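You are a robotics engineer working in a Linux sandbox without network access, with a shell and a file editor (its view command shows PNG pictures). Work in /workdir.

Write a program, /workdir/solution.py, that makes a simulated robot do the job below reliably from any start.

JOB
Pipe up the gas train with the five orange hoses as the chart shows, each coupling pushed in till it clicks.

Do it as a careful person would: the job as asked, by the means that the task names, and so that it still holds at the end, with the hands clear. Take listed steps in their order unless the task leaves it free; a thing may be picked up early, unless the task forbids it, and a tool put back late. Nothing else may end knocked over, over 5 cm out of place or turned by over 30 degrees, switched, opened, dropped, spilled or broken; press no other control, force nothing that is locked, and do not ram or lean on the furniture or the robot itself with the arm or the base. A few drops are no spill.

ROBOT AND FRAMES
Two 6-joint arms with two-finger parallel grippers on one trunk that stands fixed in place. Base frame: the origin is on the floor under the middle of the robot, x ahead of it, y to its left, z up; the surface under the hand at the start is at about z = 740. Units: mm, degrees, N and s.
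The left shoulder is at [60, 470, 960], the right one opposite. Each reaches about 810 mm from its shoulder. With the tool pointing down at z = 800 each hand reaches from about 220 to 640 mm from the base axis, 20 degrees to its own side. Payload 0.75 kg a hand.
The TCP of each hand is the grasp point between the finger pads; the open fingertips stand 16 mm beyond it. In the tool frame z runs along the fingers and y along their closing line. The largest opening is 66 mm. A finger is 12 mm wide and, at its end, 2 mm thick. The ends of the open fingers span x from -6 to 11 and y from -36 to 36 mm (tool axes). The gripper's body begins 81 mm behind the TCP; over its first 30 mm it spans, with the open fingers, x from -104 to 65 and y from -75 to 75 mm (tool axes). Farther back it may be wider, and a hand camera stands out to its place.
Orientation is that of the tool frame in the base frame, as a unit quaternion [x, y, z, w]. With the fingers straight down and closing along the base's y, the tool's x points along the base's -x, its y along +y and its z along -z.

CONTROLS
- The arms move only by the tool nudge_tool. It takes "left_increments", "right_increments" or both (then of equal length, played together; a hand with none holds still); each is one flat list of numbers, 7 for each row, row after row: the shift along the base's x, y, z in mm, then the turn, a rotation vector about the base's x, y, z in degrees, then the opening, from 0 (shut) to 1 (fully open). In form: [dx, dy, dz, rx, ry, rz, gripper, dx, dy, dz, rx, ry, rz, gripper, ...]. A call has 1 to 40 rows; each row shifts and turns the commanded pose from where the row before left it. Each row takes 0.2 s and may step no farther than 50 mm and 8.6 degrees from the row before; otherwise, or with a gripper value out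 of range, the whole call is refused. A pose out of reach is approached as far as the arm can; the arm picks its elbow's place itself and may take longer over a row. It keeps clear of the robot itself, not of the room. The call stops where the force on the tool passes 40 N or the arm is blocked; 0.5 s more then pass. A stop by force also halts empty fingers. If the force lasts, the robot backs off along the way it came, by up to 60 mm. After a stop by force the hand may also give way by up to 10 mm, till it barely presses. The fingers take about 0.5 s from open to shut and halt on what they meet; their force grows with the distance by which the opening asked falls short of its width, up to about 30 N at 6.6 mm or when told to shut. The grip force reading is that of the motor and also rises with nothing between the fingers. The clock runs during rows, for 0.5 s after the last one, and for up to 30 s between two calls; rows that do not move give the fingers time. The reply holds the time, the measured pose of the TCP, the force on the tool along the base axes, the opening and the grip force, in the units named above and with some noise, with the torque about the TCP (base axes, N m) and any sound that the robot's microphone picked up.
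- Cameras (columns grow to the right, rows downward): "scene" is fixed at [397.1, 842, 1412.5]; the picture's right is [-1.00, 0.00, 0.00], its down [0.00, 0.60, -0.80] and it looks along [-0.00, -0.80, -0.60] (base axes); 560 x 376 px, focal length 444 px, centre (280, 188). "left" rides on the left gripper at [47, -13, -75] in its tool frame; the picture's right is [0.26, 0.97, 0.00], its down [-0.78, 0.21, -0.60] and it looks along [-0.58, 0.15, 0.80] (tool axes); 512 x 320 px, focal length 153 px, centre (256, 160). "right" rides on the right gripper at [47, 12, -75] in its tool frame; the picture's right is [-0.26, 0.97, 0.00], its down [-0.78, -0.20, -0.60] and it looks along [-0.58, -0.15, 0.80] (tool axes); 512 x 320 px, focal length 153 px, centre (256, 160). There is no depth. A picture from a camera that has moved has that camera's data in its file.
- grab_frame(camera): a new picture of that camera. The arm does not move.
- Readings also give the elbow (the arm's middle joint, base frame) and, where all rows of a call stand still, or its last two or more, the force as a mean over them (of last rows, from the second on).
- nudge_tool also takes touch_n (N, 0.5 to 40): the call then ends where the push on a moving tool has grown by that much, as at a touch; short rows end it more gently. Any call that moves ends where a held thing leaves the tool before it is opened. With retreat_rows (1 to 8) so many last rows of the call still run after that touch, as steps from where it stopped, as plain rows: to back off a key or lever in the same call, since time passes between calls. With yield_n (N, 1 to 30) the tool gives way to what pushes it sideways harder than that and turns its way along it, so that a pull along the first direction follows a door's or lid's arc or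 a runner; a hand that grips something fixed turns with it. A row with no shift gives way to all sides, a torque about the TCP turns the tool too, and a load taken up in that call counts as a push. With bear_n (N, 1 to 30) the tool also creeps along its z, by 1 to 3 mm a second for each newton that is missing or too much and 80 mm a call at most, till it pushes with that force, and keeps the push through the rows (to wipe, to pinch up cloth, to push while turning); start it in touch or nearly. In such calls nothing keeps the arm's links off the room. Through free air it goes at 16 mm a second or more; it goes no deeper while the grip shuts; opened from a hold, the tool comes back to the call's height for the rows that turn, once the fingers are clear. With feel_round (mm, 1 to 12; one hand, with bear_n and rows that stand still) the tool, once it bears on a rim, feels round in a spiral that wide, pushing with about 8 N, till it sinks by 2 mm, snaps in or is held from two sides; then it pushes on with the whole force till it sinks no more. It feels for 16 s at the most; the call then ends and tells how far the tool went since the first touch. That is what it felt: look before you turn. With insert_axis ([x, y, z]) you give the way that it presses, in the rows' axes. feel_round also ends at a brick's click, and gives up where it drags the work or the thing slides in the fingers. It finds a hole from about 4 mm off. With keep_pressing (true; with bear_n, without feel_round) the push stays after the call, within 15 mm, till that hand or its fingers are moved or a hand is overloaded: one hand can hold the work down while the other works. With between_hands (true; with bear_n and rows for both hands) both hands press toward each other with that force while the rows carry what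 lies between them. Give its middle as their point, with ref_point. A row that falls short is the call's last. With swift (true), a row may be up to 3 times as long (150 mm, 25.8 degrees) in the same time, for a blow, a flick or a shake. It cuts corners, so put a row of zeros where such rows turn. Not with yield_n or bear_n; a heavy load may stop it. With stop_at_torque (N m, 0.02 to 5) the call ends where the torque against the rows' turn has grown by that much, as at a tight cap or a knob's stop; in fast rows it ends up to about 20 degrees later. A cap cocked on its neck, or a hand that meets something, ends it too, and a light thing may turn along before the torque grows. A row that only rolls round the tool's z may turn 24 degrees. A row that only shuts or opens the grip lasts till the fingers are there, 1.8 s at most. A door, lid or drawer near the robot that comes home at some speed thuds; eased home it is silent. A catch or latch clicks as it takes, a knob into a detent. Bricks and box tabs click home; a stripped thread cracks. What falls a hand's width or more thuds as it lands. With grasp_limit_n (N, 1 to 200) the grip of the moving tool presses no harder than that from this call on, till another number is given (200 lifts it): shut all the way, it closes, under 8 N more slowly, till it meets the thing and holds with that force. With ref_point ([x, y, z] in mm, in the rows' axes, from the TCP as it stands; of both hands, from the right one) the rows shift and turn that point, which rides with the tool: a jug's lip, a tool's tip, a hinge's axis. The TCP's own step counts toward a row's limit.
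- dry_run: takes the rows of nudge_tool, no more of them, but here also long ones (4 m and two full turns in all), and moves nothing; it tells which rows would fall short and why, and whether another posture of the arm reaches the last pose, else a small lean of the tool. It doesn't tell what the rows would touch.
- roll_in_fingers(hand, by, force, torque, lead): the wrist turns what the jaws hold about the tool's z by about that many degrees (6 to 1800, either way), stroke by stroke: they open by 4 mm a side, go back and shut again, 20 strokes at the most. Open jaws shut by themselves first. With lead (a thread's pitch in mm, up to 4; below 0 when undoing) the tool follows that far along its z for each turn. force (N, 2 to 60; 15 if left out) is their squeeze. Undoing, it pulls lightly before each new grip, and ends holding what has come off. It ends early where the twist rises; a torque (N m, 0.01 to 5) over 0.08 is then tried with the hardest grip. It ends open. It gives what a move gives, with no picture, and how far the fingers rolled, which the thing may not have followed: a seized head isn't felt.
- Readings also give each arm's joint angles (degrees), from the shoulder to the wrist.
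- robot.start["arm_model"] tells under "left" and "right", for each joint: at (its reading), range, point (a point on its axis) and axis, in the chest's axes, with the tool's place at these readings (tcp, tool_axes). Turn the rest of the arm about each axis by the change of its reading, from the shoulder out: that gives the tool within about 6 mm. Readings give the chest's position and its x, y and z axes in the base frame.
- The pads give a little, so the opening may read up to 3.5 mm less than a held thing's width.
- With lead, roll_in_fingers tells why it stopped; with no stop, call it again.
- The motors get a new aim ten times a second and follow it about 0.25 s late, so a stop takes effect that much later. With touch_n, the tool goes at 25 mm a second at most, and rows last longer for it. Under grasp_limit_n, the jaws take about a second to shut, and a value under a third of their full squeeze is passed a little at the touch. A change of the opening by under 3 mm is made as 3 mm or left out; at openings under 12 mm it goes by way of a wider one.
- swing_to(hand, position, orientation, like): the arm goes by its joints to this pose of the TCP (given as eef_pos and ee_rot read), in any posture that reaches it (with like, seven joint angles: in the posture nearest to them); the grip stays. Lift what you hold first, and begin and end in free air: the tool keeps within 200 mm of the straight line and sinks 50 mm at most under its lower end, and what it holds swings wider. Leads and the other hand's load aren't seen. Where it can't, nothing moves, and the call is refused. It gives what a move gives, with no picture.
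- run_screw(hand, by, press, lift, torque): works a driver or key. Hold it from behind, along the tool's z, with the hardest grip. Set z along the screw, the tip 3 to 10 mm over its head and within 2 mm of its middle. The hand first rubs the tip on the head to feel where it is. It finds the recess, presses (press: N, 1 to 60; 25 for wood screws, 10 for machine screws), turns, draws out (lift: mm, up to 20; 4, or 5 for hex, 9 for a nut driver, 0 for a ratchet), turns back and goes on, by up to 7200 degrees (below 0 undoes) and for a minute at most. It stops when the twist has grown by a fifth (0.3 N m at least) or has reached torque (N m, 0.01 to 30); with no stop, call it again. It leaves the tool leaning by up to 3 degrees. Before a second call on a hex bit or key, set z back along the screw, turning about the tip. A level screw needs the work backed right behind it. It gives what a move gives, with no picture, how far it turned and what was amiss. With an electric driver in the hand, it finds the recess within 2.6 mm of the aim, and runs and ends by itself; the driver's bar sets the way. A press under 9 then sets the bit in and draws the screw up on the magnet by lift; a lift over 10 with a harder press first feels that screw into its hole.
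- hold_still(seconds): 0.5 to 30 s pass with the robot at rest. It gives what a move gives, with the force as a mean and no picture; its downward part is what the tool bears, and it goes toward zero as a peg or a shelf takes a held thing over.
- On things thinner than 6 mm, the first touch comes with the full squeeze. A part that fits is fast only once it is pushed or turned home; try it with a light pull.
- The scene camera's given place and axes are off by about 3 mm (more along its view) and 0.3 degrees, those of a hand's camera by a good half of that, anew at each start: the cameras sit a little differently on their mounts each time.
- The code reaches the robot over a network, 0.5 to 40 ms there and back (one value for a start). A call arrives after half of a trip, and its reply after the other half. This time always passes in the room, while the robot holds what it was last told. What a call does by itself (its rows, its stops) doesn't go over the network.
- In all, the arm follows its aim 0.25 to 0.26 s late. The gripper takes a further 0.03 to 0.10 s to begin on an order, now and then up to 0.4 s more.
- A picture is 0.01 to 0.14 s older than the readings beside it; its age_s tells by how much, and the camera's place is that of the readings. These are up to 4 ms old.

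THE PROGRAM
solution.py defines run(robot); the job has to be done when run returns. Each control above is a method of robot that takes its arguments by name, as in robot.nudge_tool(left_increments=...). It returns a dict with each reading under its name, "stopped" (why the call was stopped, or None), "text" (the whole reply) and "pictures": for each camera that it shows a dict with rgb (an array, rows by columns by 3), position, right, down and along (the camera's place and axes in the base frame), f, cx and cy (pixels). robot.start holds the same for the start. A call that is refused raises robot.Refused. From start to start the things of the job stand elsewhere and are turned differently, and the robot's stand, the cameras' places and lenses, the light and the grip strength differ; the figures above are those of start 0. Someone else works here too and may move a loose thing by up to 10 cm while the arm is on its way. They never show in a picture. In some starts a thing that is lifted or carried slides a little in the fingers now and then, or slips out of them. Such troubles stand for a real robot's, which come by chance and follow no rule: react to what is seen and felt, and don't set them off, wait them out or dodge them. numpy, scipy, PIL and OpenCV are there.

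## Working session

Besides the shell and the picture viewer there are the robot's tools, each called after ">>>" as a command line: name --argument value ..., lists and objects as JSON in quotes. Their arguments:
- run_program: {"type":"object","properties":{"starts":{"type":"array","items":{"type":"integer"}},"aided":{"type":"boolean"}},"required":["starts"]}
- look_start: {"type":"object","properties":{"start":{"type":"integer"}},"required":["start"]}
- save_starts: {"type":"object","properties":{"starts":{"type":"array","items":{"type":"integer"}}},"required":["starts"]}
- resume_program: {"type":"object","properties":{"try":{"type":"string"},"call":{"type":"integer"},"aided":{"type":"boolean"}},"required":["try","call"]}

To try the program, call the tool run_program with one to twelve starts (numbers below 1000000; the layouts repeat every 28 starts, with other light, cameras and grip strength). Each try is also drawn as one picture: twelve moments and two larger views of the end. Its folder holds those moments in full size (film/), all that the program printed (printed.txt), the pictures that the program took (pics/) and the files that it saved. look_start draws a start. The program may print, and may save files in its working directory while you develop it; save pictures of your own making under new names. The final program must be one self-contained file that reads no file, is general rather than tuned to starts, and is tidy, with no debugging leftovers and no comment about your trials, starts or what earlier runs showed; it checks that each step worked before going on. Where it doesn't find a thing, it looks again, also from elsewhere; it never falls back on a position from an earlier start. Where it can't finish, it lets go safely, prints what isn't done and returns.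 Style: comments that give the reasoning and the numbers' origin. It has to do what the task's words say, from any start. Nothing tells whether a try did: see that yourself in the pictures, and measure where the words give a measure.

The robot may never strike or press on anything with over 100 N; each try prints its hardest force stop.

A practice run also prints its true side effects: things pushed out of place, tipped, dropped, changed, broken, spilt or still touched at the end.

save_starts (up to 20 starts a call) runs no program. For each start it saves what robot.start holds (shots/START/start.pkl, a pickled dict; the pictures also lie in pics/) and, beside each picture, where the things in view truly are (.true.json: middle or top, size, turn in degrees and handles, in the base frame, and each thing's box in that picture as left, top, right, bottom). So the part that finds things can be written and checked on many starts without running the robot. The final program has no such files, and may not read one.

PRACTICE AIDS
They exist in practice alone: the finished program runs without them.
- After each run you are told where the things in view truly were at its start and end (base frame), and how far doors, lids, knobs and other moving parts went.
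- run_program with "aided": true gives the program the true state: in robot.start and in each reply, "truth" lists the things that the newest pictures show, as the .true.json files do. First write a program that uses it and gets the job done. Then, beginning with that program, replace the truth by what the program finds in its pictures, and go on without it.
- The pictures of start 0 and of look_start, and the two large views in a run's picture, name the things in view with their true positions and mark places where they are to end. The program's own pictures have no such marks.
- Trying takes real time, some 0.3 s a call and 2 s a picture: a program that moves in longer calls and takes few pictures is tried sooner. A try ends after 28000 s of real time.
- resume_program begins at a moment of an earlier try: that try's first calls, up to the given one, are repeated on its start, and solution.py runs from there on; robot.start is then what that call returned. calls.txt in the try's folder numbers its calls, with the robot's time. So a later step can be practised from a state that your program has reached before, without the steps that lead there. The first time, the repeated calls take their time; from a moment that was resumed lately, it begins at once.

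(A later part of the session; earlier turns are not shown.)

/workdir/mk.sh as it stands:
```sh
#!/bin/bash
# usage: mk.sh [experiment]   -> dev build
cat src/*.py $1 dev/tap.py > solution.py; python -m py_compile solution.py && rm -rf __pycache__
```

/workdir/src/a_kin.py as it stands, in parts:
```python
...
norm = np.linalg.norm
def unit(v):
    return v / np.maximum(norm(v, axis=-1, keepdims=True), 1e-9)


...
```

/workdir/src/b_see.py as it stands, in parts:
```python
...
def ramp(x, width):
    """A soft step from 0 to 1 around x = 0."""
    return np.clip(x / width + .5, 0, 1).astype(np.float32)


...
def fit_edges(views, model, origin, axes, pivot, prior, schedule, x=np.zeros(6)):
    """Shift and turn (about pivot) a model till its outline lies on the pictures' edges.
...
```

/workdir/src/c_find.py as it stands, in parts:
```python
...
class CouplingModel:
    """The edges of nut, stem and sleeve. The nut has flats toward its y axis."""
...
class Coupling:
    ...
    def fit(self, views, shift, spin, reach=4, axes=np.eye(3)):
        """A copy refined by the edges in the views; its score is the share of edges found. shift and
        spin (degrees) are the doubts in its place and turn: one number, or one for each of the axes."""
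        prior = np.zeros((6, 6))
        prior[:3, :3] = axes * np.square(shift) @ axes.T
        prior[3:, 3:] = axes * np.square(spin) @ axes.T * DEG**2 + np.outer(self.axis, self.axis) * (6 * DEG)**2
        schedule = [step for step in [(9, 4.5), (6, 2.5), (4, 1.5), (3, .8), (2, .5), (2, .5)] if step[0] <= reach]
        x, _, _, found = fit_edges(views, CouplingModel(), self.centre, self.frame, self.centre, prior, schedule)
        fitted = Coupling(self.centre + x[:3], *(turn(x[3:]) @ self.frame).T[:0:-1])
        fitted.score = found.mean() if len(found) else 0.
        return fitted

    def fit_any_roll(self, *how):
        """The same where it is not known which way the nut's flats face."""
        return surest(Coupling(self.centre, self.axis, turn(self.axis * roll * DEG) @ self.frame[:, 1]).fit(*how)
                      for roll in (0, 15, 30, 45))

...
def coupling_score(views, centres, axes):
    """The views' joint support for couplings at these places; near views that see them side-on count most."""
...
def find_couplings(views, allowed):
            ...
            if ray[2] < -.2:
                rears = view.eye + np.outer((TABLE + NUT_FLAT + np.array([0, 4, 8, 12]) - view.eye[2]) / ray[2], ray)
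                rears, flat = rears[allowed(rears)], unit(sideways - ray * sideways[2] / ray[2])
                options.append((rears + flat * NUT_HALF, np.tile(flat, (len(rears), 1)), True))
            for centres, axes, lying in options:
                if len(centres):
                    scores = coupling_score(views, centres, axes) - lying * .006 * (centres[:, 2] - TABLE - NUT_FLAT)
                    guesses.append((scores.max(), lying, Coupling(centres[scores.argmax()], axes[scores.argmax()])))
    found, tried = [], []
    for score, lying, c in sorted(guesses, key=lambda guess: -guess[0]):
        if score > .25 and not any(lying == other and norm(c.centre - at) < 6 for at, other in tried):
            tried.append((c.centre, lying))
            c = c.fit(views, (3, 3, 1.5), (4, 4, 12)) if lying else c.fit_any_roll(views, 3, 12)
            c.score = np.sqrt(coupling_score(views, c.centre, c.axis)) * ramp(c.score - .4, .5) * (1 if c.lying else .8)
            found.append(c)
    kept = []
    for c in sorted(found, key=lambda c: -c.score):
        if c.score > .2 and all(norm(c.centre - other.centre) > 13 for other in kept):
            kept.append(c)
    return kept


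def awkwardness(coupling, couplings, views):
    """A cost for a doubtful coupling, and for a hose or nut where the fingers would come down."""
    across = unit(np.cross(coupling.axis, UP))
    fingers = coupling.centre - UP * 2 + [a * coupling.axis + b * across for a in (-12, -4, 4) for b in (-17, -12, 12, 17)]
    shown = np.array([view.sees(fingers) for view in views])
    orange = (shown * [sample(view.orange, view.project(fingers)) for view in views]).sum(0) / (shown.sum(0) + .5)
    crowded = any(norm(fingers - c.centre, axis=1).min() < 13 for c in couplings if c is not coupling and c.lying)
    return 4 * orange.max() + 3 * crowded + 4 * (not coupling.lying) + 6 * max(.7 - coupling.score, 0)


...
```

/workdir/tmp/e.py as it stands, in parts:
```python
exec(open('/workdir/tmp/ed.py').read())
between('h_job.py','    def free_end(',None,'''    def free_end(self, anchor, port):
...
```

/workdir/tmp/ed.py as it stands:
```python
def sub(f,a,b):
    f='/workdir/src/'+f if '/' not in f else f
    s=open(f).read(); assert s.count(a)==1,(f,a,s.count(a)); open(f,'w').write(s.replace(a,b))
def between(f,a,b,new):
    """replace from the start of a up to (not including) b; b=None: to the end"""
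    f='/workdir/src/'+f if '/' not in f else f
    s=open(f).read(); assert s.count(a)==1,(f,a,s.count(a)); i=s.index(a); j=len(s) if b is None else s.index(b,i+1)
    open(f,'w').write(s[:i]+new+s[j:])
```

```bash
cd /workdir && cat src/h_job.py dev/tap.py tmp/t10.py tmp/lib.py tmp/g.sh tmp/ed.py; cat dev/e10.py
```

```text
# ---------------------------------------------------------------- the job

PAIRS = [("NITROGEN OUT", "TRAP IN"), ("TRAP OUT", "WASHER IN"), ("WASHER OUT", "DRYER IN"),
         ("DRYER OUT", "FLASK IN"), ("FLASK OUT", "BUBBLER IN")]


class Job(Fitter):
    """Decides what comes next. A hose is finished before another is begun, so that there is never
    a doubt which loose coupling belongs to it."""

    def __init__(self, robot):
        super().__init__(robot)
        self.failed_at = []  # where couplings lay when a move with them went wrong
        self.setbacks = 0

    def on_bench(self, points):
        """Where a loose coupling can be: not on the stand, the chart or a socket."""
        x, y, z = np.moveaxis(self.room.local(points), -1, 0)
        seated = (abs(x) < 15) & (z > SOCKET_TOP - 10)
        return (points[..., 0] > PLATFORM_EDGE) & (x < CHART_GAP) & (abs(y) < 620) & (z < 960) & ~seated

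    def survey(self, again):
        """Views of the table from above, two by each hand; from other places if it is not the first try."""
        views, shift = [], self.room.random.uniform(-50, 50, 3) * [.6, 1, .6] * again
        for side in sorted(self.arms, key=lambda side: side != self.arm.side):
            s = OUTWARD[side]
            views += self.looks_from([([330, s * 170, 1050] + shift, 0, 0), ([370, s * 200, 1040] + shift, 0, 18)], [side])
        return views

    def first_end(self, pairs):
        """Find the loose hoses and choose the move that begins the next one."""
        views = self.survey(self.setbacks > 0)
        couplings = [c for c in find_couplings(views, self.on_bench) if c.score > .3]
        for c in couplings:
            c.trouble = awkwardness(c, couplings, views) + 2 * sum(norm(c.centre - at) < 20 for at in self.failed_at)
        print("found", [(c.centre.round().tolist(), round(c.score, 2), round(c.trouble, 1)) for c in couplings]) #D
        move = Planner(self.room, self.setbacks).begin(couplings, pairs)
        if move.grasp is None:
            raise Trouble("no loose coupling is seen within reach")
        return move

    def free_end(self, anchor, port):
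        """Follow the hose that hangs from anchor to its loose end, and choose how to take that."""
        room, top = self.room, self.room.port(anchor)
        middle = room.hose[len(room.hose) // 2] if len(room.hose) else top
        x, y, t = top[0], middle[1], np.sign(middle[1] - top[1] + .1)
        shift = room.random.uniform(-40, 40, 3) * (self.setbacks > 0)
        views = []
        for stations in ([([x - 230, y - t * 150, 960], t * 40, 40), ([x - 240, y, 1060], 0, 25), ([x - 230, y + t * 100, 1000], -t * 25, 35)],
                         [([x - 170, y + t * 220, 1060], -t * 50, 20), ([x - 130, y, 1130], 0, 0), ([x - 170, y - t * 260, 1060], t * 50, 20)]):
            views += self.looks_from([(place + shift, azimuth, pitch) for place, azimuth, pitch in stations]) + [self.scene()]
            room.hose, guess, quality = trace(views, top + UP * 2 * NUT_HALF, UP)
            print("traced q %.2f" % quality, len(views), guess.centre, guess.axis, "dist %.0f az %.0f" % (norm((guess.centre - top)[:2]), azimuth_of(guess.centre - top) / DEG)) #D
            note("traced", curve=room.hose, count=len(views), top=top) #D
            near = self.close_up(guess.centre)
            found = find_couplings(near, lambda points: norm(points - guess.centre, axis=-1) < 30) if near else []
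            end = surest(c for c in found if norm(c.centre - guess.centre) < 16 and c.axis @ guess.axis > .75)
            print("   close", len(near), [(c.centre.round(1).tolist(), c.axis.round(2).tolist(), round(c.score, 2)) for c in found]) #D
            self.truth("end", end or guess) #D
            if end is not None:
                break
            views += near
        else:
            raise Trouble("the hose's loose end was not found")
        move = Planner(room, self.setbacks).move(end, port)
        if move.grasp is None:
            raise Trouble("the hose's loose end is out of reach")
        return move

    def step(self, pairs):
        """Plug in one more coupling."""
        begun = [pair for pair in pairs if self.room.plugged & set(pair)]
        anchor = None
        if begun:
            anchor, port = sorted(begun[0], key=lambda port: port not in self.room.plugged)
            move = self.free_end(anchor, port)
        else:
            self.room.hose = self.room.hose[:0]
            move = self.first_end(pairs)
        print("MOVE", move.port, move.grasp.side, "cost %.1f" % move.cost, move.coupling.centre, move.coupling.axis, move.trail and round(move.trail / DEG), move.grasp.q / DEG) #D
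        self.failed_at.append(move.coupling.centre)
        self.plug(move, anchor)
        self.failed_at.pop()
        if anchor is None:
            self.room.hose = hanging(self.room.port(move.port), move.trail)[0]

    def pipe_up(self):
        self.calibrate()
        while self.setbacks < 5:
            pairs = [pair for pair in PAIRS if not self.room.plugged >= set(pair)]
            try:
                for port in self.room.plugged - self.home:
                    self.seat(port)
                if not pairs:
                    return
                self.step(pairs)
                self.setbacks = 0
            except (Trouble, self.robot.Refused) as trouble:
                print("Looking again:", trouble)
                self.setbacks += 1
                self.put_down()


def run(robot):
    job = Job(robot)
    for task in (job.pipe_up, job.park):
        try:
            task()
        except (Trouble, robot.Refused) as trouble:
            print("Stopped:", trouble)
    for port in PORTS:
        if port not in job.home:
            print("Not done:", port)


import pickle as _pk, time as _tm, traceback as _tb, builtins as _bi, copy as _cp
np.set_printoptions(precision=1, suppress=True, linewidth=190, legacy='1.25')
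LOG = []; _out = open('out.txt', 'w'); _tap = []; _job = []
def print(*a): _bi.print('[%d]' % (_tap[0].n if _tap else 0), *a, file=_out, flush=True)
def note(tag, **kw): LOG.append(dict(note=tag, **kw))
def _plain(o):
    if isinstance(o, Coupling): return ('Coupling', dict(o.__dict__))
    return o
def snapshot():
    if not _job: return None
    j = _job[0]; skip = ('robot', 'calibration', 'room', 'arms', 'arm')
    return _cp.deepcopy(dict(job={k: _plain(v) for k, v in j.__dict__.items() if k not in skip}, side=j.arm.side, cal=j.calibration.__dict__,
        room={k: v for k, v in j.room.__dict__.items() if k not in skip}, arms={s: {k: v for k, v in a.__dict__.items() if k not in skip} for s, a in j.arms.items()}))
def restore(robot, S):
    start = robot.start; robot.start = _pk.load(open('/workdir/shots/0/start.pkl', 'rb'))
    j = Job(robot); robot.start = start
    for k, v in S['job'].items():
        if isinstance(v, tuple) and v[:1] == ('Coupling',): c = Coupling(UP, UP); c.__dict__.update(v[1]); v = c
        setattr(j, k, v)
    j.calibration.__dict__.update(S['cal']); j.room.__dict__.update(S['room'])
    for s, a in j.arms.items(): a.__dict__.update(S['arms'][s])
    j.arm = j.arms[S['side']]
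    return j
def resumed(robot, run, n):
    L = _pk.load(open('/workdir/runs/%s/log.pkl' % run, 'rb')); robot.n = n
    return restore(robot, [l for l in L if l.get('n') == n + 1][0]['before'])
class Tap:
    def __init__(s, robot):
        s._r = robot; s.start = robot.start; s.Refused = robot.Refused; s.n = 0; s.truth = robot.start.get('truth'); _tap.append(s); s.time = 0
    def __getattr__(s, name):
        f = getattr(s._r, name)
        def call(**kw):
            t = _tm.time(); before = snapshot()
            try: r = f(**kw)
            except s.Refused as e: print('REFUSED', name, e); raise
            s.n += 1
            keep = {k: v for k, v in r.items() if k != 'pictures'}
            if r.get('pictures'):
                keep['pictures'] = {c: {**{k: v for k, v in p.items() if k != 'rgb'}, 'png': cv2.imencode('.png', p['rgb'])[1]} for c, p in r['pictures'].items()}
                s.truth = r.get('truth')
            s.time = r.get('time', s.time)
            LOG.append(dict(call=name, kw=kw, r=keep, n=s.n, real=_tm.time() - t, before=before)); s.last = r
            return r
        return call
def _truth(self, tag, c):
    T = [t for t in (_tap[0].truth or []) if t['name'] == 'hose coupling']
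    if T:
        t = min(T, key=lambda t: norm(t['centre'] - c.centre))
        print('      true', tag, t['centre'], 'seen-true', c.centre - t['centre'], 'tilt true', t['tilt'], 'seen %.0f' % (np.arccos(abs(c.axis[2])) / DEG))
Body.truth = _truth
_init = Job.__init__
def _hook(self, robot): _init(self, robot); _job[:] = [self]
Job.__init__ = _hook
_run = run
def run(robot):
    t = _tm.time(); tap = Tap(robot)
    try: _run(tap)
    except Exception: print(_tb.format_exc()); _bi.print(_tb.format_exc()[-300:])
    finally:
        _pk.dump(LOG, open('log.pkl', 'wb')); _bi.print('real %.0f s, %d calls' % (_tm.time() - t, tap.n))
exec(open('/workdir/tmp/lib.py').read())
# offline checks on run 019: survey detection, refind, standing
for run in sys.argv[1:]:
    L=loadlog(run); B={l['n']:l['before'] for l in L if 'call' in l}; V=views_of(run); txt=open(f'/workdir/runs/{run}/out.txt').read().splitlines()
    ns=[int(t[1:t.index(']')]) for t in txt if '] found' in t][:2]
    for n in ns:
        vs=[v for v in V if v.n<=n][-4:]; o,A=vs[-1].rack
        for v in vs: v.eye=v.eye-UP*o[2]
        t=time.time(); cs=find_couplings(vs,lambda p:(p[...,0]>185)&(p[...,2]<850)&(p[...,0]<640))
        T=[t_ for v in vs for t_ in v.truth if t_['name']=='hose coupling' and t_['centre'][2]<800]
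        print(run,n,len({tuple(t_['centre']) for t_ in T}),'%.1fs'%(time.time()-t),[(round(float(c.score),2),int(min(norm(c.centre-t_['centre']) for t_ in T)),round(float(c.centre[2]))) for c in cs])
    for t in [t for t in txt if 'SEATED' in t][:4]:
        n=int(t[1:t.index(']')]); port=' '.join(t.split()[2:4]); v=[v for v in V if v.n==n][0]; o,A=v.rack
        print(t); standing([v],o+A@PORTS[port])
        for p in PORTS:
            if p not in B[n]['room']['plugged'] and abs(PORTS[p][1]-PORTS[port][1])<120: print('   empty',end=''); standing([v],o+A@PORTS[p])
import pickle, glob, sys, os, time, json
from PIL import Image
for _f in sorted(glob.glob('/workdir/src/*.py')): exec(compile(open(_f).read(), _f, 'exec'))
np.set_printoptions(precision=2, suppress=True, linewidth=190)
def loadlog(run):
    L = pickle.load(open(glob.glob(f'/workdir/runs/{run}/**/log.pkl', recursive=True)[0], 'rb'))
    return L
def pic(entry):
    c, p = next(iter(entry['r']['pictures'].items())); p = dict(p); p['rgb'] = cv2.imdecode(p['png'], 1); return c, p
def montage(ims, cols, out):
    h = max(i.shape[0] for i in ims); w = max(i.shape[1] for i in ims); rows = (len(ims) + cols - 1) // cols
    M = np.zeros((rows * h, cols * w, 3), np.uint8)
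    for k, i in enumerate(ims): M[k // cols * h:k // cols * h + i.shape[0], k % cols * w:k % cols * w + i.shape[1]] = i
    Image.fromarray(M).save(out)
def dots(view, P, s=2, col=(0, 255, 0), im=None, r=1):
    if im is None: im = cv2.resize(view.image.astype(np.uint8), None, fx=s, fy=s, interpolation=cv2.INTER_CUBIC)
    for p in view.project(np.atleast_2d(P)) * s:
        if abs(p).max() < 5000: cv2.circle(im, (int(p[0]), int(p[1])), r, col, -1)
    return im
def calibrated(run):
    L=loadlog(run);rk=[l for l in L if l.get('note')=='rack'][0];last=None
    st=pickle.load(open('/workdir/shots/%s/start.pkl'%(int(run.split('start')[1])%28),'rb'))
    C=Calibration(st);C.begin(rk['o'],rk['R']);V=[]
    for l in L:
        if l.get('call')=='grab_frame':
            c,p=pic(l);v=View(p);q=np.array(last[c+'_joint angles'])[[0,1,3,4,5,6]]*DEG*JOINT_SIGN[c]
            C.adopt(v,c,q,last[c+'_grip_width']);C.update(v);V.append(v)
        elif 'call' in l: last=l['r']
    for v in V: C.place(v)
    return C,V
def true_couplings(s):
    T={}
    for f in glob.glob(f'/workdir/shots/{s}/pics/*.true.json'):
        for t in json.load(open(f))['things']:
            if t['name']=='hose coupling': T[tuple(t['centre'])]=t
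    return list(T.values())
def views_of(run):
    """list of views, with .n call number, .truth, .notes (following notes)"""
    V=[];L=loadlog(run)
    for l in L:
        if l.get('call')=='grab_frame':
            c,p=pic(l);v=View(p);v.n=l['n'];v.cam=c;v.truth=l['r'].get('truth');v.notes=[];v.rack=None;V.append(v)
        elif l.get('note')=='view':
            v.eye,v.axes,v.pinned,v.clear,v.rack=l['eye'],l['axes'],l['pinned'],l['clear'].astype(np.float32),l['rack']
        elif 'note' in l and V: v.notes.append(l)
    return V
def show(run,ns,cols=3,s=1):
    L={l['n']:l for l in loadlog(run) if l.get('call')=='grab_frame'}
    ns=[n for n in L if ns[0]<=n<=ns[1]] if isinstance(ns,tuple) else list(L)[ns:] if isinstance(ns,int) else ns
    ims=[]
    for n in ns:
        im=cv2.resize(pic(L[n])[1]['rgb'],None,fx=s,fy=s,interpolation=cv2.INTER_CUBIC);cv2.putText(im,str(n),(5,im.shape[0]-8),0,.6,(0,255,0),2);ims.append(im)
    montage(ims,cols,'/workdir/tmp/a.png')
#!/bin/bash
# g.sh RUN : compact story of every start
for d in /workdir/runs/$1_start*; do echo "== $(basename $d)"; grep -E "${2:-MOVE|SEATED|Looking|Stopped|STOP|Trace|Error|REFUSED|Not done}" $d/out.txt | cut -c1-${3:-150}; done
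def sub(f,a,b):
    f='/workdir/src/'+f if '/' not in f else f
    s=open(f).read(); assert s.count(a)==1,(f,a,s.count(a)); open(f,'w').write(s.replace(a,b))
def between(f,a,b,new):
    """replace from the start of a up to (not including) b; b=None: to the end"""
    f='/workdir/src/'+f if '/' not in f else f
    s=open(f).read(); assert s.count(a)==1,(f,a,s.count(a)); i=s.index(a); j=len(s) if b is None else s.index(b,i+1)
    open(f,'w').write(s[:i]+new+s[j:])

def presses(arm, forces, point, **options):
    J = jacobian(arm.side, arm.q, arm.at(point))[:3]; aims = []
    for force in forces:
        torque = J.T @ force / 1000
        aims.append(arm.read + torque / STIFFNESS + arm.lead(arm.read, 0 * torque))
    return arm.send(aims, lag=300, **options)

def run(robot):
    t = robot.start['time']
    run_, n, port = [c for c in [('015_start0', 281, 'WASHER OUT'), ('015_start1', 312, 'DRYER OUT')]
                     if abs([l for l in _pk.load(open('/workdir/runs/%s/log.pkl' % c[0], 'rb')) if l.get('n') == c[1]][0]['r']['time'] - t) < 5][0]
    job = resumed(robot, run_, n); arm = job.arm; top = job.room.port(port)
    def peek(tag):
        view = job.look(); T = min([t for t in robot.truth if t['name'] == 'hose coupling'], key=lambda t: norm(t['centre'] - top))
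        return (tag, T['centre'], T['tilt'], T['foot_top_z'], arm.width)
    print(peek('start')); point = job.held.centre; p0 = arm.at(point); arm.heard = ''
    F = about(2, azimuth_of(arm.pose()[1][:, 2])); print('az', azimuth_of(arm.pose()[1][:, 2]) / DEG)
    for down, stir in ((4, 9), (4, 12), (4, 15), (4, 18), (4, 21), (4, 24), (8, 15), (8, 20), (8, 5), (12, 10), (12, 0), (15, 10), (15, 0)):
        presses(arm, [F @ [stir, 0, -down]], point, rest=2)
        print('   down', down, 'stir', stir, (arm.at(point) - p0) @ F, arm.force @ F, arm.heard, peek(''))
        if arm.heard or arm.stopped or norm(arm.force) > 34: break
    presses(arm, [np.zeros(3)], point); job.let_go(); print(peek('end'))
```

```bash
cd /workdir && cat > tmp/p1.py <<'EOF'
exec(open('/workdir/tmp/ed.py').read())
sub('c_find.py','''        x, _, _, found = fit_edges(views, CouplingModel(), self.centre, self.frame, self.centre, prior, schedule)
''','''        x, _, kinds, found = fit_edges(views, CouplingModel(), self.centre, self.frame, self.centre, prior, schedule)
        found = found[kinds != CouplingModel.BEVEL]  # it shows only from close by
''')
between('c_find.py','''    found, tried = [], []
    for score, lying, c in sorted(guesses''','def awkwardness','''    found, tried = [], []
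    for score, lying, c in sorted(guesses, key=lambda guess: -guess[0]):
        if score > .25 and not any(lying == other and norm(c.centre - at) < 6 for at, other in tried):
            tried.append((c.centre, lying))
            c = c.fit(views, (3, 3, 1.5), (4, 4, 12)) if lying else c.fit_any_roll(views, 3, 12)
            c.score = np.sqrt(coupling_score(views, c.centre, c.axis)) * ramp(c.score - .4, .5) * (1 if lying else .75)
            found.append(c)

    def echoes(c, other):
        """Whether c is the other again, or is in the air just where some picture shows the other."""
        sights = [unit(other.centre - view.eye) for view in views if not c.lying]
        return min(norm(np.cross(c.centre - other.centre, sights), axis=1) if sights else [np.inf]) < 7 or norm(c.centre - other.centre) < 13

    kept = []
    for c in sorted(found, key=lambda c: -c.score):
        if c.score > .2 and not any(echoes(c, other) for other in kept):
            kept.append(c)
    return kept


''')
EOF
python tmp/p1.py && python tmp/t10.py 019_start0 019_start1 019_start2 019_start3 2>&1 | grep -v -E "standing|SEATED"
```

```text
(no output)
```

```bash
cd /workdir && grep -n "echoes\|BEVEL\]" src/c_find.py; ls runs | tail -20; python tmp/t10.py 019_start0 2>&1 | tail -20
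```

```text
84:        found = found[kinds != CouplingModel.BEVEL]  # it shows only from close by
189:    def echoes(c, other):
196:        if c.score > .2 and not any(echoes(c, other) for other in kept):
012_start8
013_start0
013_start13
013_start22
013_start8
014_start0
014_start22
015_start0
015_start1
015_start2
015_start3
016_start0
017_start0
018_start1
019_start0
019_start1
019_start2
019_start3
020_start0
021_start0
019_start0 28 10 2.9s [(0.92, 10, 749), (0.92, 8, 749), (0.9, 6, 747), (0.88, 11, 745), (0.87, 9, 750), (0.87, 9, 748), (0.83, 6, 747), (0.82, 9, 748), (0.72, 9, 750), (0.67, 9, 749), (0.5, 14, 758)]
019_start0 179 8 2.3s [(0.92, 8, 746), (0.91, 10, 748), (0.9, 12, 746), (0.9, 9, 749), (0.89, 9, 748), (0.84, 10, 747), (0.83, 10, 748), (0.65, 10, 749), (0.29, 171, 836)]
[75] SEATED WASHER OUT True [ 0.7 -1.2  0.7]
   standing 0.66 orange 1.00 gap -0.0
   empty   standing 0.53 orange 0.00 gap 10.1
   empty   standing 0.51 orange 0.00 gap 10.1
   empty   standing 0.47 orange 0.00 gap 1.6
[170] SEATED DRYER IN True [ 0.7 -0.2  0.7]
   standing 0.69 orange 1.00 gap -0.2
   empty   standing 0.44 orange 0.00 gap 0.7
   empty   standing 0.49 orange 0.00 gap 0.1
   empty   standing 0.33 orange 0.00 gap -0.6
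[512] SEATED BUBBLER IN True [0.6 0.7 0. ]
   standing 0.65 orange 0.67 gap 0.1
   empty   standing 0.29 orange 0.00 gap -1.6
   empty   standing 0.36 orange 0.00 gap -1.6
[558] SEATED FLASK OUT False [ 0.8 -0.2  0.7]
   standing 0.71 orange 1.00 gap -0.3
   empty   standing 0.35 orange 0.00 gap 0.0
```

```bash
cd /workdir && python tmp/t10.py 019_start1 019_start2 019_start3 > tmp/o.txt 2>&1; grep "^019" tmp/o.txt; ./mk.sh
```

```text
019_start1 28 10 2.3s [(0.92, 6, 748), (0.89, 7, 749), (0.88, 10, 748), (0.86, 5, 747), (0.86, 9, 748), (0.84, 10, 747), (0.81, 7, 749), (0.79, 11, 752), (0.7, 12, 751), (0.66, 10, 752)]
019_start1 252 8 1.8s [(0.92, 4, 746), (0.9, 5, 748), (0.84, 7, 748), (0.83, 8, 750), (0.83, 8, 747), (0.83, 6, 747), (0.83, 8, 749), (0.59, 10, 748)]
019_start2 32 10 2.4s [(0.86, 7, 749), (0.83, 7, 749), (0.82, 6, 750), (0.79, 7, 746), (0.72, 5, 747), (0.67, 5, 747), (0.66, 6, 747), (0.62, 4, 747), (0.6, 4, 747), (0.58, 6, 747)]
019_start2 175 10 1.8s [(0.87, 8, 749), (0.85, 8, 751), (0.85, 8, 747), (0.76, 7, 750), (0.75, 4, 747), (0.72, 5, 749), (0.72, 4, 747), (0.65, 6, 748), (0.52, 49, 789)]
019_start3 32 10 1.2s [(0.82, 1, 747), (0.71, 3, 749), (0.54, 2, 747), (0.53, 6, 747), (0.5, 3, 747), (0.48, 4, 745), (0.43, 5, 747), (0.35, 16, 758)]
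019_start3 185 10 1.3s [(0.71, 1, 747), (0.62, 4, 749), (0.6, 4, 748), (0.58, 3, 747), (0.4, 7, 751), (0.37, 8, 752)]
```

>>> run_program --starts '[0,1,2,3,4,5]' --aided true

```text
start 0: the program ran to its end; ended at 1505 s after 958 calls; force stops 0; side effects: none; picture: runs/022_start0/film.png
truly, at the start (base frame, mm): gas hose middle [286.0, 160.0, 744.0]; hose coupling middle [273.0, 341.0, 747.0], turned 3.0 degrees; hose coupling middle [295.0, -21.0, 747.0], turned -177.0 degrees; gas hose middle [381.0, 18.0, 744.0]; hose coupling middle [412.0, 197.0, 747.0], turned -10.0 degrees; hose coupling middle [343.0, -160.0, 747.0], turned 168.0 degrees; gas hose middle [490.0, 121.0, 744.0]; hose coupling middle [487.0, 301.0, 747.0], turned 5.0 degrees; hose coupling middle [464.0, -58.0, 747.0], turned 169.0 degrees; gas hose middle [433.0, -101.0, 744.0]; hose coupling middle [444.0, 81.0, 747.0], turned -5.0 degrees; hose coupling middle [427.0, -282.0, 747.0], turned 180.0 degrees; gas hose middle [465.0, 189.0, 745.0]; hose coupling middle [440.0, 369.0, 747.0], turned 6.0 degrees; hose coupling middle [493.0, 10.0, 748.0], turned -169.0 degrees; hose chart middle [755.0, 175.0, 913.0], turned -107.0 degrees
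truly, at the end (base frame, mm): gas hose middle [559.0, 115.0, 965.0]; hose coupling middle [555.0, 210.0, 877.0], turned 57.0 degrees; hose coupling middle [555.0, 25.0, 877.0], turned 53.0 degrees; gas hose middle [557.0, 242.0, 961.0]; hose coupling middle [555.0, 347.0, 877.0], turned 41.0 degrees; hose coupling middle [555.0, 140.0, 877.0], turned 93.0 degrees; gas hose middle [483.0, 121.0, 745.0]; hose coupling middle [484.0, 300.0, 748.0], turned 13.0 degrees; hose coupling middle [469.0, -60.0, 747.0], turned 177.0 degrees; gas hose middle [542.0, -171.0, 967.0]; hose coupling middle [555.0, -249.0, 877.0], turned 67.0 degrees; hose coupling middle [555.0, -113.0, 877.0], turned 132.0 degrees; gas hose middle [514.0, 78.0, 897.0]; hose coupling middle [472.0, 148.0, 764.0], turned 98.0 degrees; hose coupling middle [555.0, -19.0, 877.0], turned 131.0 degrees; yellow tray middle [400.0, -505.0, 757.0], turned -90.0 degrees
real 1933 s, 958 calls

start 1: the program ran to its end; ended at 876 s after 597 calls; force stops 0; side effects: none; picture: runs/022_start1/film.png
truly, at the start (base frame, mm): gas hose middle [279.0, 209.0, 744.0]; hose coupling middle [266.0, 390.0, 747.0], turned 3.0 degrees; hose coupling middle [288.0, 28.0, 747.0], turned -177.0 degrees; gas hose middle [423.0, 7.0, 744.0]; hose coupling middle [403.0, 187.0, 747.0], turned 8.0 degrees; hose coupling middle [429.0, -174.0, 747.0], turned -179.0 degrees; gas hose middle [326.0, 119.0, 744.0]; hose coupling middle [358.0, 298.0, 747.0], turned -11.0 degrees; hose coupling middle [291.0, -59.0, 747.0], turned 169.0 degrees; gas hose middle [407.0, 0.0, 747.0]; hose coupling middle [441.0, 178.0, 748.0], turned -11.0 degrees; hose coupling middle [370.0, -178.0, 747.0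], turned 169.0 degrees; gas hose middle [463.0, 167.0, 744.0]; hose coupling middle [459.0, 348.0, 747.0], turned 1.0 degrees; hose coupling middle [464.0, -15.0, 747.0], turned -179.0 degrees; hose chart middle [763.0, -70.0, 913.0], turned -92.0 degrees
truly, at the end (base frame, mm): gas hose middle [552.0, 176.0, 968.0]; hose coupling middle [554.0, 254.0, 877.0], turned -172.0 degrees; hose coupling middle [555.0, 96.0, 877.0], turned 114.0 degrees; gas hose middle [557.0, 120.0, 964.0]; hose coupling middle [555.0, 211.0, 877.0], turned 114.0 degrees; hose coupling middle [555.0, 25.0, 877.0], turned 159.0 degrees; gas hose middle [560.0, 244.0, 961.0]; hose coupling middle [555.0, 347.0, 877.0], turned 165.0 degrees; hose coupling middle [555.0, 140.0, 877.0], turned 117.0 degrees; gas hose middle [546.0, -173.0, 969.0]; hose coupling middle [555.0, -249.0, 877.0], turned 75.0 degrees; hose coupling middle [556.0, -113.0, 877.0], turned 163.0 degrees; gas hose middle [551.0, -115.0, 964.0]; hose coupling middle [555.0, -19.0, 877.0], turned 78.0 degrees; hose coupling middle [555.0, -206.0, 877.0], turned 1.0 degrees; yellow tray middle [400.0, -505.0, 757.0], turned -90.0 degrees
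real 1069 s, 597 calls

start 2: the program ran to its end; ended at 791 s after 537 calls; force stops 0; side effects: none; picture: runs/022_start2/film.png
truly, at the start (base frame, mm): gas hose middle [289.0, 203.0, 744.0]; hose coupling middle [276.0, 384.0, 747.0], turned 3.0 degrees; hose coupling middle [298.0, 22.0, 747.0], turned -177.0 degrees; gas hose middle [318.0, 6.0, 744.0]; hose coupling middle [313.0, 188.0, 747.0], turned 1.0 degrees; hose coupling middle [320.0, -175.0, 747.0], turned -179.0 degrees; gas hose middle [371.0, 207.0, 744.0]; hose coupling middle [394.0, 387.0, 747.0], turned -8.0 degrees; hose coupling middle [346.0, 27.0, 747.0], turned 172.0 degrees; gas hose middle [426.0, 0.0, 745.0]; hose coupling middle [472.0, 176.0, 747.0], turned -17.0 degrees; hose coupling middle [393.0, -178.0, 747.0], turned 174.0 degrees; gas hose middle [451.0, 143.0, 744.0]; hose coupling middle [407.0, 319.0, 747.0], turned 13.0 degrees; hose coupling middle [491.0, -34.0, 747.0], turned -167.0 degrees; hose chart middle [767.0, 20.0, 913.0], turned -92.0 degrees
truly, at the end (base frame, mm): gas hose middle [558.0, 173.0, 969.0]; hose coupling middle [555.0, 255.0, 877.0], turned 52.0 degrees; hose coupling middle [555.0, 96.0, 877.0], turned 21.0 degrees; gas hose middle [490.0, -46.0, 905.0]; hose coupling middle [436.0, -2.0, 770.0], turned 111.0 degrees; hose coupling middle [555.0, -112.0, 877.0], turned 138.0 degrees; gas hose middle [372.0, 207.0, 744.0]; hose coupling middle [394.0, 387.0, 747.0], turned -8.0 degrees; hose coupling middle [346.0, 27.0, 747.0], turned 172.0 degrees; gas hose middle [429.0, -1.0, 745.0]; hose coupling middle [470.0, 176.0, 747.0], turned -14.0 degrees; hose coupling middle [392.0, -178.0, 747.0],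 turned 171.0 degrees; gas hose middle [451.0, 143.0, 744.0]; hose coupling middle [407.0, 319.0, 747.0], turned 13.0 degrees; hose coupling middle [491.0, -34.0, 747.0], turned -167.0 degrees; yellow tray middle [400.0, -505.0, 757.0], turned -90.0 degrees
real 941 s, 537 calls

start 3: the program ran to its end; ended at 1491 s after 1038 calls; force stops 1, the hardest at 48 N; side effects: none; picture: runs/022_start3/film.png
truly, at the start (base frame, mm): gas hose middle [239.0, 52.0, 744.0]; hose coupling middle [260.0, 233.0, 747.0], turned -7.0 degrees; hose coupling middle [214.0, -128.0, 747.0], turned 173.0 degrees; gas hose middle [272.0, -241.0, 744.0]; hose coupling middle [259.0, -59.0, 747.0], turned 4.0 degrees; hose coupling middle [282.0, -422.0, 747.0], turned -176.0 degrees; gas hose middle [401.0, -81.0, 744.0]; hose coupling middle [378.0, 99.0, 747.0], turned 7.0 degrees; hose coupling middle [421.0, -262.0, 747.0], turned -173.0 degrees; gas hose middle [375.0, -183.0, 744.0]; hose coupling middle [375.0, -1.0, 747.0], turned 0.0 degrees; hose coupling middle [372.0, -364.0, 747.0], turned 180.0 degrees; gas hose middle [324.0, -30.0, 744.0]; hose coupling middle [337.0, 151.0, 747.0], turned -4.0 degrees; hose coupling middle [309.0, -211.0, 747.0], turned 176.0 degrees; hose chart middle [712.0, -187.0, 913.0], turned -75.0 degrees
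truly, at the end (base frame, mm): gas hose middle [510.0, 21.0, 969.0]; hose coupling middle [505.0, 105.0, 879.0], turned 82.0 degrees; hose coupling middle [505.0, -55.0, 877.0], turned 7.0 degrees; gas hose middle [504.0, -326.0, 971.0]; hose coupling middle [505.0, -399.0, 877.0], turned 154.0 degrees; hose coupling middle [506.0, -263.0, 877.0], turned 140.0 degrees; gas hose middle [503.0, 95.0, 960.0]; hose coupling middle [505.0, 198.0, 877.0], turned 138.0 degrees; hose coupling middle [505.0, -10.0, 877.0], turned 102.0 degrees; gas hose middle [506.0, -31.0, 964.0]; hose coupling middle [505.0, 60.0, 877.0], turned 119.0 degrees; hose coupling middle [505.0, -125.0, 877.0], turned 130.0 degrees; gas hose middle [503.0, -264.0, 965.0]; hose coupling middle [504.0, -170.0, 877.0], turned 79.0 degrees; hose coupling middle [505.0, -356.0, 877.0], turned 131.0 degrees; sealing ring middle [285.0, 470.0, 746.0], turned -90.0 degrees
real 2018 s, 1038 calls

start 4: the program ran to its end; ended at 1373 s after 912 calls; force stops 0; side effects: none; picture: runs/022_start4/film.png
truly, at the start (base frame, mm): gas hose middle [297.0, 133.0, 744.0]; hose coupling middle [307.0, 314.0, 747.0], turned -4.0 degrees; hose coupling middle [283.0, -48.0, 747.0], turned 176.0 degrees; gas hose middle [343.0, -36.0, 744.0]; hose coupling middle [345.0, 146.0, 747.0], turned -1.0 degrees; hose coupling middle [339.0, -217.0, 747.0], turned 179.0 degrees; gas hose middle [478.0, -12.0, 744.0]; hose coupling middle [497.0, 169.0, 747.0], turned -7.0 degrees; hose coupling middle [455.0, -192.0, 747.0], turned 173.0 degrees; gas hose middle [389.0, -112.0, 744.0]; hose coupling middle [411.0, 68.0, 747.0], turned -7.0 degrees; hose coupling middle [365.0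, -292.0, 747.0], turned 173.0 degrees; gas hose middle [436.0, 174.0, 744.0]; hose coupling middle [402.0, 352.0, 747.0], turned 10.0 degrees; hose coupling middle [467.0, -5.0, 747.0], turned -170.0 degrees; hose chart middle [738.0, 95.0, 913.0], turned -103.0 degrees
truly, at the end (base frame, mm): gas hose middle [558.0, 65.0, 964.0]; hose coupling middle [555.0, 160.0, 877.0], turned 51.0 degrees; hose coupling middle [555.0, -26.0, 877.0], turned 69.0 degrees; gas hose middle [537.0, -221.0, 966.0]; hose coupling middle [554.0, -300.0, 877.0], turned 116.0 degrees; hose coupling middle [556.0, -163.0, 877.0], turned 135.0 degrees; gas hose middle [549.0, 125.0, 968.0]; hose coupling middle [556.0, 204.0, 877.0], turned 107.0 degrees; hose coupling middle [555.0, 45.0, 877.0], turned 148.0 degrees; gas hose middle [548.0, -157.0, 963.0]; hose coupling middle [555.0, -255.0, 877.0], turned 92.0 degrees; hose coupling middle [555.0, -70.0, 877.0], turned 134.0 degrees; gas hose middle [553.0, 191.0, 960.0]; hose coupling middle [555.0, 90.0, 877.0], turned 28.0 degrees; hose coupling middle [555.0, 297.0, 877.0], turned 75.0 degrees; yellow tray middle [400.0, -555.0, 757.0], turned -90.0 degrees
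real 1782 s, 912 calls

start 5: the program ran to its end; ended at 975 s after 681 calls; force stops 0; side effects: none; picture: runs/022_start5/film.png
truly, at the start (base frame, mm): gas hose middle [263.0, 46.0, 744.0]; hose coupling middle [261.0, 227.0, 747.0], turned 0.0 degrees; hose coupling middle [262.0, -136.0, 747.0], turned -180.0 degrees; gas hose middle [435.0, -112.0, 744.0]; hose coupling middle [439.0, 69.0, 747.0], turned -4.0 degrees; hose coupling middle [439.0, -294.0, 747.0], turned -176.0 degrees; gas hose middle [437.0, -71.0, 748.0]; hose coupling middle [365.0, 96.0, 747.0], turned 23.0 degrees; hose coupling middle [500.0, -242.0, 747.0], turned -162.0 degrees; gas hose middle [368.0, -105.0, 744.0]; hose coupling middle [333.0, 74.0, 747.0], turned 11.0 degrees; hose coupling middle [400.0, -283.0, 747.0], turned -169.0 degrees; gas hose middle [445.0, 101.0, 744.0]; hose coupling middle [392.0, 274.0, 747.0], turned 17.0 degrees; hose coupling middle [495.0, -74.0, 747.0], turned -163.0 degrees; hose chart middle [708.0, -130.0, 913.0], turned -89.0 degrees
truly, at the end (base frame, mm): gas hose middle [560.0, 71.0, 968.0]; hose coupling middle [555.0, 155.0, 877.0], turned 22.0 degrees; hose coupling middle [555.0, -5.0, 877.0], turned 58.0 degrees; gas hose middle [557.0, 19.0, 965.0]; hose coupling middle [555.0, -75.0, 877.0], turned 127.0 degrees; gas hose middle [551.0, -213.0, 964.0]; hose coupling middle [555.0, -305.0, 877.0], turned -15.0 degrees; hose coupling middle [556.0, -119.0, 877.0], turned -77.0 degrees; gas hose middle [556.0, -285.0, 971.0]; hose coupling middle [555.0, -212.0, 877.0], turned 50.0 degrees; hose coupling middle [555.0, -350.0, 877.0], turned 43.0 degrees; gas hose middle [554.0, 141.0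, 960.0]; hose coupling middle [555.0, 39.0, 877.0], turned 83.0 degrees; sealing ring middle [335.0, 520.0, 746.0], turned -90.0 degrees; reactor lid middle [505.0, 505.0, 760.0], turned -90.0 degrees; yellow tray middle [400.0, -605.0, 757.0], turned -90.0 degrees
real 1158 s, 681 calls
```

```bash
cd /workdir && tmp/g.sh 022 'MOVE|SEATED|Looking|Stopped|STOP|Trace|Error|REFUSED|Not done' 110
```

```text
== 022_start0
[28] MOVE WASHER OUT left cost 3.0 [275.4 335.1 746.8] [-0.1  1.  -0.1] -138 [-40.8  19.6 134.3  16.2  36.9  3
[68] SEATED WASHER OUT True 0.04801833228395935 0
[82] MOVE DRYER IN left cost 0.8 [437.4  45.4 761.9] [-0.3 -0.2 -0.9] None [ -59.7   47.    84.8   61.2   40.4
[197] SEATED DRYER IN True -0.3607011738811252 0
[206] MOVE BUBBLER IN right cost 3.2 [ 417.8 -289.1  749.4] [ 0.  -1.  -0.1] 138 [ 31.8  33.2 103.8 -11.1  48.
[265] SEATED BUBBLER IN True -0.14259561809558363 0
[280] MOVE FLASK OUT right cost 1.9 [465.6  63.6 761.9] [-0.2  0.3 -0.9] None [  59.    56.9   74.7 -109.1   2
[311] SEATED FLASK OUT True -0.15761341214465574 0
[320] MOVE TRAP OUT left cost 3.3 [441.2 360.2 746.5] [-0.1  1.  -0.1] -138 [-23.5  34.2 103.6  16.9  50.2  51
[506] Looking again: the socket's bore was not found
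[522] MOVE NITROGEN OUT left cost 4.2 [409.2 188.2 748.5] [ 0.2  1.  -0.1] -138 [-48.8  46.5  80.7  21.7  69.7
[554] SEATED NITROGEN OUT True 0.23580155555566762 0
[580] MOVE TRAP IN left cost 0.5 [463.3 160.2 762.7] [-0.3 -0.2 -0.9] None [ -49.    37.6  106.2   82.3   31.4
[627] SEATED TRAP IN True -0.016089900197243878 0
[636] MOVE DRYER OUT left cost 6.0 [485.1 292.  750.9] [ 0.   1.  -0.1] -138 [-36.5  40.1  95.6  39.6  51.4  2
[818] Looking again: the socket's bore was not found
[821] STOP left stopped in row 5 (left hand): the force on the tool changed by as much as was asked; the comma
[832] MOVE DRYER OUT right cost 5.7 [ 421.1 -148.2  747.7] [-0.2 -1.  -0.1] 138 [ 45.2  49.6  71.3  -7.6  69.7
[870] SEATED DRYER OUT True -0.2970926832647365 0
[885] Looking again: the hose's loose end is out of reach
[901] Looking again: the hose's loose end is out of reach
[919] Looking again: the hose's loose end is out of reach
[937] Looking again: the hose's loose end is out of reach
[955] Looking again: the hose's loose end is out of reach
[958] Not done: WASHER IN
[958] Not done: TRAP OUT
[958] Not done: FLASK IN
== 022_start1
[28] MOVE TRAP IN left cost 2.7 [284.8 -57.7 749.3] [-0.2 -1.  -0. ] 138 [ -60.    45.9   83.1  -33.9   33.7 -
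[58] SEATED TRAP IN True 0.0347876622148533 0
[71] MOVE NITROGEN OUT left cost 0.4 [403.7 280.7 762.3] [-0.3  0.2 -0.9] None [-45.6  27.8 132.7 -73.8 -35.9 
[106] SEATED NITROGEN OUT True 0.08866321677749056 0
[117] MOVE DRYER IN right cost 3.2 [ 424.7 -170.   749. ] [ 0.  -1.  -0.1] 138 [ 47.   51.5  69.5 -16.7  76.2 
[170] SEATED DRYER IN True -0.05789577792484124 0
[190] MOVE WASHER OUT left cost 0.6 [417.4 195.6 763.2] [-0.3  0.4 -0.9] None [ -54.9   35.6  113.3   79.6   4
[223] SEATED WASHER OUT True -0.4129172187796257 0
[232] MOVE BUBBLER IN right cost 3.7 [ 364.7 -104.7  748.9] [-0.  -1.  -0.1] 138 [ 53.6  47.9  74.4  -7.4  68.
[328] SEATED BUBBLER IN True 0.5804613278429542 0
[343] MOVE FLASK OUT right cost 1.7 [436.1  66.1 763.6] [-0.1  0.3 -0.9] None [ 65.5  58.3  69.6 -83.1  37.4 1
[385] SEATED FLASK OUT True -0.027132803742347278 0
[394] MOVE TRAP OUT left cost 3.8 [282.   29.8 748.4] [ 0.1 -1.  -0.1] 138 [ -60.6   36.5   98.4  -10.9   32.1
[435] SEATED TRAP OUT True -0.2877148349955405 0
[448] MOVE WASHER IN left cost 1.2 [387.8 225.2 763.2] [-0.5  0.3 -0.8] None [-21.1  29.3 120.6 -70.8  35.4  9
[482] SEATED WASHER IN True -0.2614884277877536 0
[491] MOVE DRYER OUT left cost 6.5 [449.4 351.4 746.3] [-0.1  1.   0.1] -138 [-31.2  44.3  90.2  29.1  69.6  3
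[549] SEATED DRYER OUT True -0.2027498523733584 0
[564] MOVE FLASK IN right cost 1.2 [ 431.1 -177.5  764.5] [-0.3 -0.4 -0.9] None [ 50.4  33.9 110.1 -70.6  31.2
[596] SEATED FLASK IN True -0.029876695879806903 0
== 022_start2
[28] MOVE WASHER IN left cost 2.9 [273.5 389.4 746.9] [-0.1  1.  -0.1] -138 [-38.   20.9 136.5  26.9  42.3  25
[62] SEATED WASHER IN True 0.18610637817380393 0
[76] MOVE TRAP OUT left cost 0.7 [413.  121.9 762.6] [-0.3 -0.2 -0.9] None [ -59.1   46.    85.    46.4   60.3
[150] SEATED TRAP OUT True 0.18318037938036014 0
[159] MOVE BUBBLER IN right cost 3.2 [ 325.3 -169.7  748.3] [ 0.  -1.  -0.1] 138 [ 52.6  35.5  99.6  -8.6  53.
[237] SEATED BUBBLER IN True -0.2609281843967892 0
[252] MOVE FLASK OUT right cost 0.7 [404.7  20.4 762.2] [-0.3  0.2 -0.9] None [ 64.3  49.1  81.3 115.4 -33.9 -
[290] Looking again: the stem could not be lined up
[318] MOVE FLASK OUT right cost 0.7 [436.3  13.1 767.2] [-0.2  0.2 -1. ] None [ 62.5  50.7  80.6 -76.6  35.3 1
[350] Looking again: the stem could not be lined up
[374] MOVE FLASK OUT right cost 1.6 [436.3  10.3 767.6] [-0.2  0.2 -1. ] None [ 62.4  50.3  81.7 -78.4  35.2 1
[408] Looking again: the stem could not be lined up
[433] MOVE FLASK OUT right cost 1.5 [435.5   4.5 763. ] [-0.2  0.2 -1. ] None [ 61.9  49.6  85.5 -87.1  33.  1
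[469] Looking again: the stem could not be lined up
[493] MOVE FLASK OUT right cost 2.1 [433.1   3.2 768. ] [-0.3  0.2 -0.9] None [ 62.3  52.3  71.7 -52.6  45.4 1
[531] Looking again: the stem could not be lined up
[537] Not done: NITROGEN OUT
[537] Not done: WASHER OUT
[537] Not done: TRAP IN
[537] Not done: DRYER IN
[537] Not done: DRYER OUT
[537] Not done: FLASK IN
[537] Not done: FLASK OUT
== 022_start3
[32] MOVE WASHER OUT left cost 3.2 [334.8 148.7 749.5] [ 0.1  1.  -0.1] -138 [-53.7  38.4  93.4   9.   57.2  3
[213] Looking again: the socket's bore was not found
[215] STOP lost left [-34.4  -3.  -53.2] [-48.8  33.7 101.6   1.3 -11.3   8.1] [-46.   31.6 100.6   2.1 -14.1 
[229] MOVE BUBBLER IN right cost 4.3 [ 276.1 -423.3  747. ] [ 0.1 -1.  -0. ] 138 [ 35.5  20.6 140.7 -37.3  40.
[286] SEATED BUBBLER IN True -0.3227998716984075 0
[315] MOVE FLASK OUT right cost 0.8 [ 320.  -168.2  765.1] [-0.6  0.2 -0.8] None [ 38.9  26.1 138.2 -38.2 -32.
[360] STOP right stopped in row 4 (right hand): the force on the tool passed its limit at 48 N (the readings a
[389] SEATED FLASK OUT True -0.2962084659586708 1
[400] MOVE WASHER IN left cost 4.0 [258.4 231.6 746.8] [ 0.1  1.  -0. ] -138 [-54.   30.5 113.1   5.7  55.6  4
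[434] SEATED WASHER IN False 1.9012235853759876 0
[449] MOVE TRAP OUT right cost 0.5 [364.4 -30.6 763.1] [-0.3 -0.1 -0.9] None [ 66.2  40.9  97.6 -71.2  32.6 10
[556] SEATED TRAP OUT True -0.0923863218030192 0
[565] MOVE DRYER IN right cost 4.3 [ 366.7 -366.9  747. ] [ 0.1 -1.  -0. ] 138 [ 29.   25.6 122.1 -22.7  41.2 
[624] SEATED DRYER IN True 0.29991793547685575 0
[641] MOVE WASHER OUT left cost 0.4 [384.3  24.1 762.4] [-0.3  0.2 -0.9] None [-65.9  45.1  88.5  62.3  40.1 -
[684] SEATED WASHER OUT True 0.010571592782298467 0
[693] MOVE TRAP IN right cost 6.4 [ 416.1 -262.4  749.1] [ 0.1 -1.  -0.1] 138 [ 41.   40.2  93.6 -23.   62.4 -
[761] SEATED TRAP IN True -0.17103081629772987 0
[775] MOVE NITROGEN OUT left cost 0.4 [444.  181.3 761.3] [-0.1  0.2 -1. ] None [ -56.1   42.2  108.6   90.7  
[807] SEATED NITROGEN OUT True 0.018485543501469692 0
[816] MOVE DRYER OUT right cost 10.9 [480.1 -30.2 898.7] [-0.  0. -1.] 138 [ 51.4  31.9 104.1  30.6 -31.7 -18.
[820] Looking again: the coupling is not where it was
[833] MOVE FLASK IN right cost 7.5 [326.5 -55.6 747.3] [-1.  -0.1 -0.1] 138 [53.  49.2 71.9  9.8 67.  44.6]
[924] SEATED FLASK IN True -0.8331843842773878 0
[946] MOVE DRYER OUT right cost 1.1 [ 452.  -174.2  762.2] [-0.2 -0.2 -1. ] None [ 44.9  36.5 122.7  33.  -37.
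[1035] SEATED DRYER OUT True -0.03560191121232492 0
== 022_start4
[28] MOVE WASHER OUT left cost 3.1 [306.  315.  746.8] [ 0.   1.  -0.1] -138 [-40.1  22.3 127.9  15.9  38.4  3
[90] SEATED WASHER OUT True 0.04976904035925145 0
[112] MOVE DRYER IN right cost 0.5 [454.6 -18.5 761.4] [-0.1 -0.2 -1. ] None [ 57.9  48.1  86.  100.3 -28.3 -8
[173] SEATED DRYER IN True -0.3040997226997888 0
[184] MOVE DRYER OUT right cost 3.4 [ 359.8 -291.6  750.6] [-0.1 -1.  -0.1] 138 [ 37.6  30.  111.4 -13.6  50.4
[225] SEATED DRYER OUT True 1.6254553114041528 0
[240] MOVE FLASK IN right cost 2.7 [441.5  88.8 763.3] [-0.4  0.3 -0.9] None [  62.2   57.9   72.5 -105.5   24
[273] SEATED FLASK IN True -0.2969395876307317 0
[282] MOVE BUBBLER IN right cost 3.7 [ 333.  -216.6  752.5] [-0.1 -1.  -0. ] 138 [ 48.7  33.4 103.9 -11.5  55.
[402] SEATED BUBBLER IN True -0.14699546437407207 0
[419] MOVE FLASK OUT right cost 1.4 [443.2   7.5 762.3] [-0.4  0.2 -0.9] None [ 61.1  50.2  85.1 -90.2  31.5 1
[465] SEATED FLASK OUT True -0.06518156382367124 0
[474] MOVE TRAP IN left cost 3.8 [402.3 350.8 746.8] [-0.2  1.  -0.1] -138 [-26.2  30.5 110.9  14.9  47.4  43.
[601] SEATED TRAP IN True -0.10023183561600035 0
[616] MOVE NITROGEN OUT left cost 1.4 [407.3 -60.8 763. ] [-0.4 -0.3 -0.9] None [ -64.4   54.    69.1   49.8  
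[653] SEATED NITROGEN OUT True 0.15233580285314474 0
[662] MOVE TRAP OUT right cost 5.0 [ 452.  -192.7  749.3] [-0.1 -1.  -0.1] 138 [ 36.   42.2  84.9  -0.8  53.5 
[849] SEATED TRAP OUT True -0.14876202896607538 0
[867] MOVE WASHER IN left cost 1.1 [434.6 215.2 761.4] [-0.1  0.4 -0.9] None [-37.2  34.7 133.1  -8.5 -45.2  1
[909] SEATED WASHER IN True 0.3001010850542798 0
== 022_start5
[28] MOVE WASHER IN left cost 2.8 [265.9 229.4 746.8] [ 0.  1. -0.] -138 [-55.9  28.1 116.9  11.9  48.8  25.7]
[104] SEATED WASHER IN True -0.03401656153152999 0
[140] MOVE TRAP OUT right cost 0.9 [419.9   8.2 760.9] [-0.2 -0.3 -0.9] None [ 60.5  47.8  82.3 -57.2  27.4  7
[194] SEATED TRAP OUT True -0.5421033454638291 0
[203] MOVE DRYER IN right cost 3.0 [ 442.4 -290.7  753.7] [ 0.1 -1.  -0.1] 138 [ 31.7  36.5  96.7 -14.9  54.3 
[271] SEATED DRYER IN True -0.27255443170543003 0
[286] MOVE WASHER OUT left cost 0.5 [422.5  63.5 763.1] [-0.3  0.2 -0.9] None [ -61.5   46.6   85.6 -120.9  -4
[321] SEATED WASHER OUT True -0.17261081419030688 0
[332] MOVE BUBBLER IN right cost 3.1 [338.   73.3 747.1] [-0.2  1.  -0.1] -138 [ 57.2  54.1  64.7  22.5  45.5 
[365] SEATED BUBBLER IN True -0.09486469686191867 0
[379] MOVE FLASK OUT right cost 0.8 [ 450.2 -381.3  764.3] [-0.1 -0.4 -0.9] None [  -1.4   26.3  128.7   90.7 
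[413] SEATED FLASK OUT True 0.25657212272881225 0
[422] MOVE NITROGEN OUT left cost 4.3 [397.2 274.5 745.9] [-0.3  1.  -0.1] -138 [-34.8  34.8 101.9   9.8  53.1
[508] SEATED NITROGEN OUT True -0.29297781033881165 0
[526] MOVE TRAP IN left cost 1.7 [508.9  48.7 762.5] [-0.1 -0.3 -0.9] None [ -54.4   52.5   80.5   83.6   37.6
[577] SEATED TRAP IN True -0.1617395873154237 0
[586] MOVE DRYER OUT right cost 6.7 [ 496.4 -192.8  748.6] [ 0.2 -1.  -0.1] 138 [ 39.4  46.4  78.2 -19.8  54.2
[628] SEATED DRYER OUT True -1.0049409992743676 0
[646] MOVE FLASK IN right cost 0.8 [390.3   3.3 762.7] [-0.3  0.3 -0.9] None [ 64.6  46.   86.4 -62.5  33.8 12
[680] SEATED FLASK IN True -0.02206616412195217 0
```

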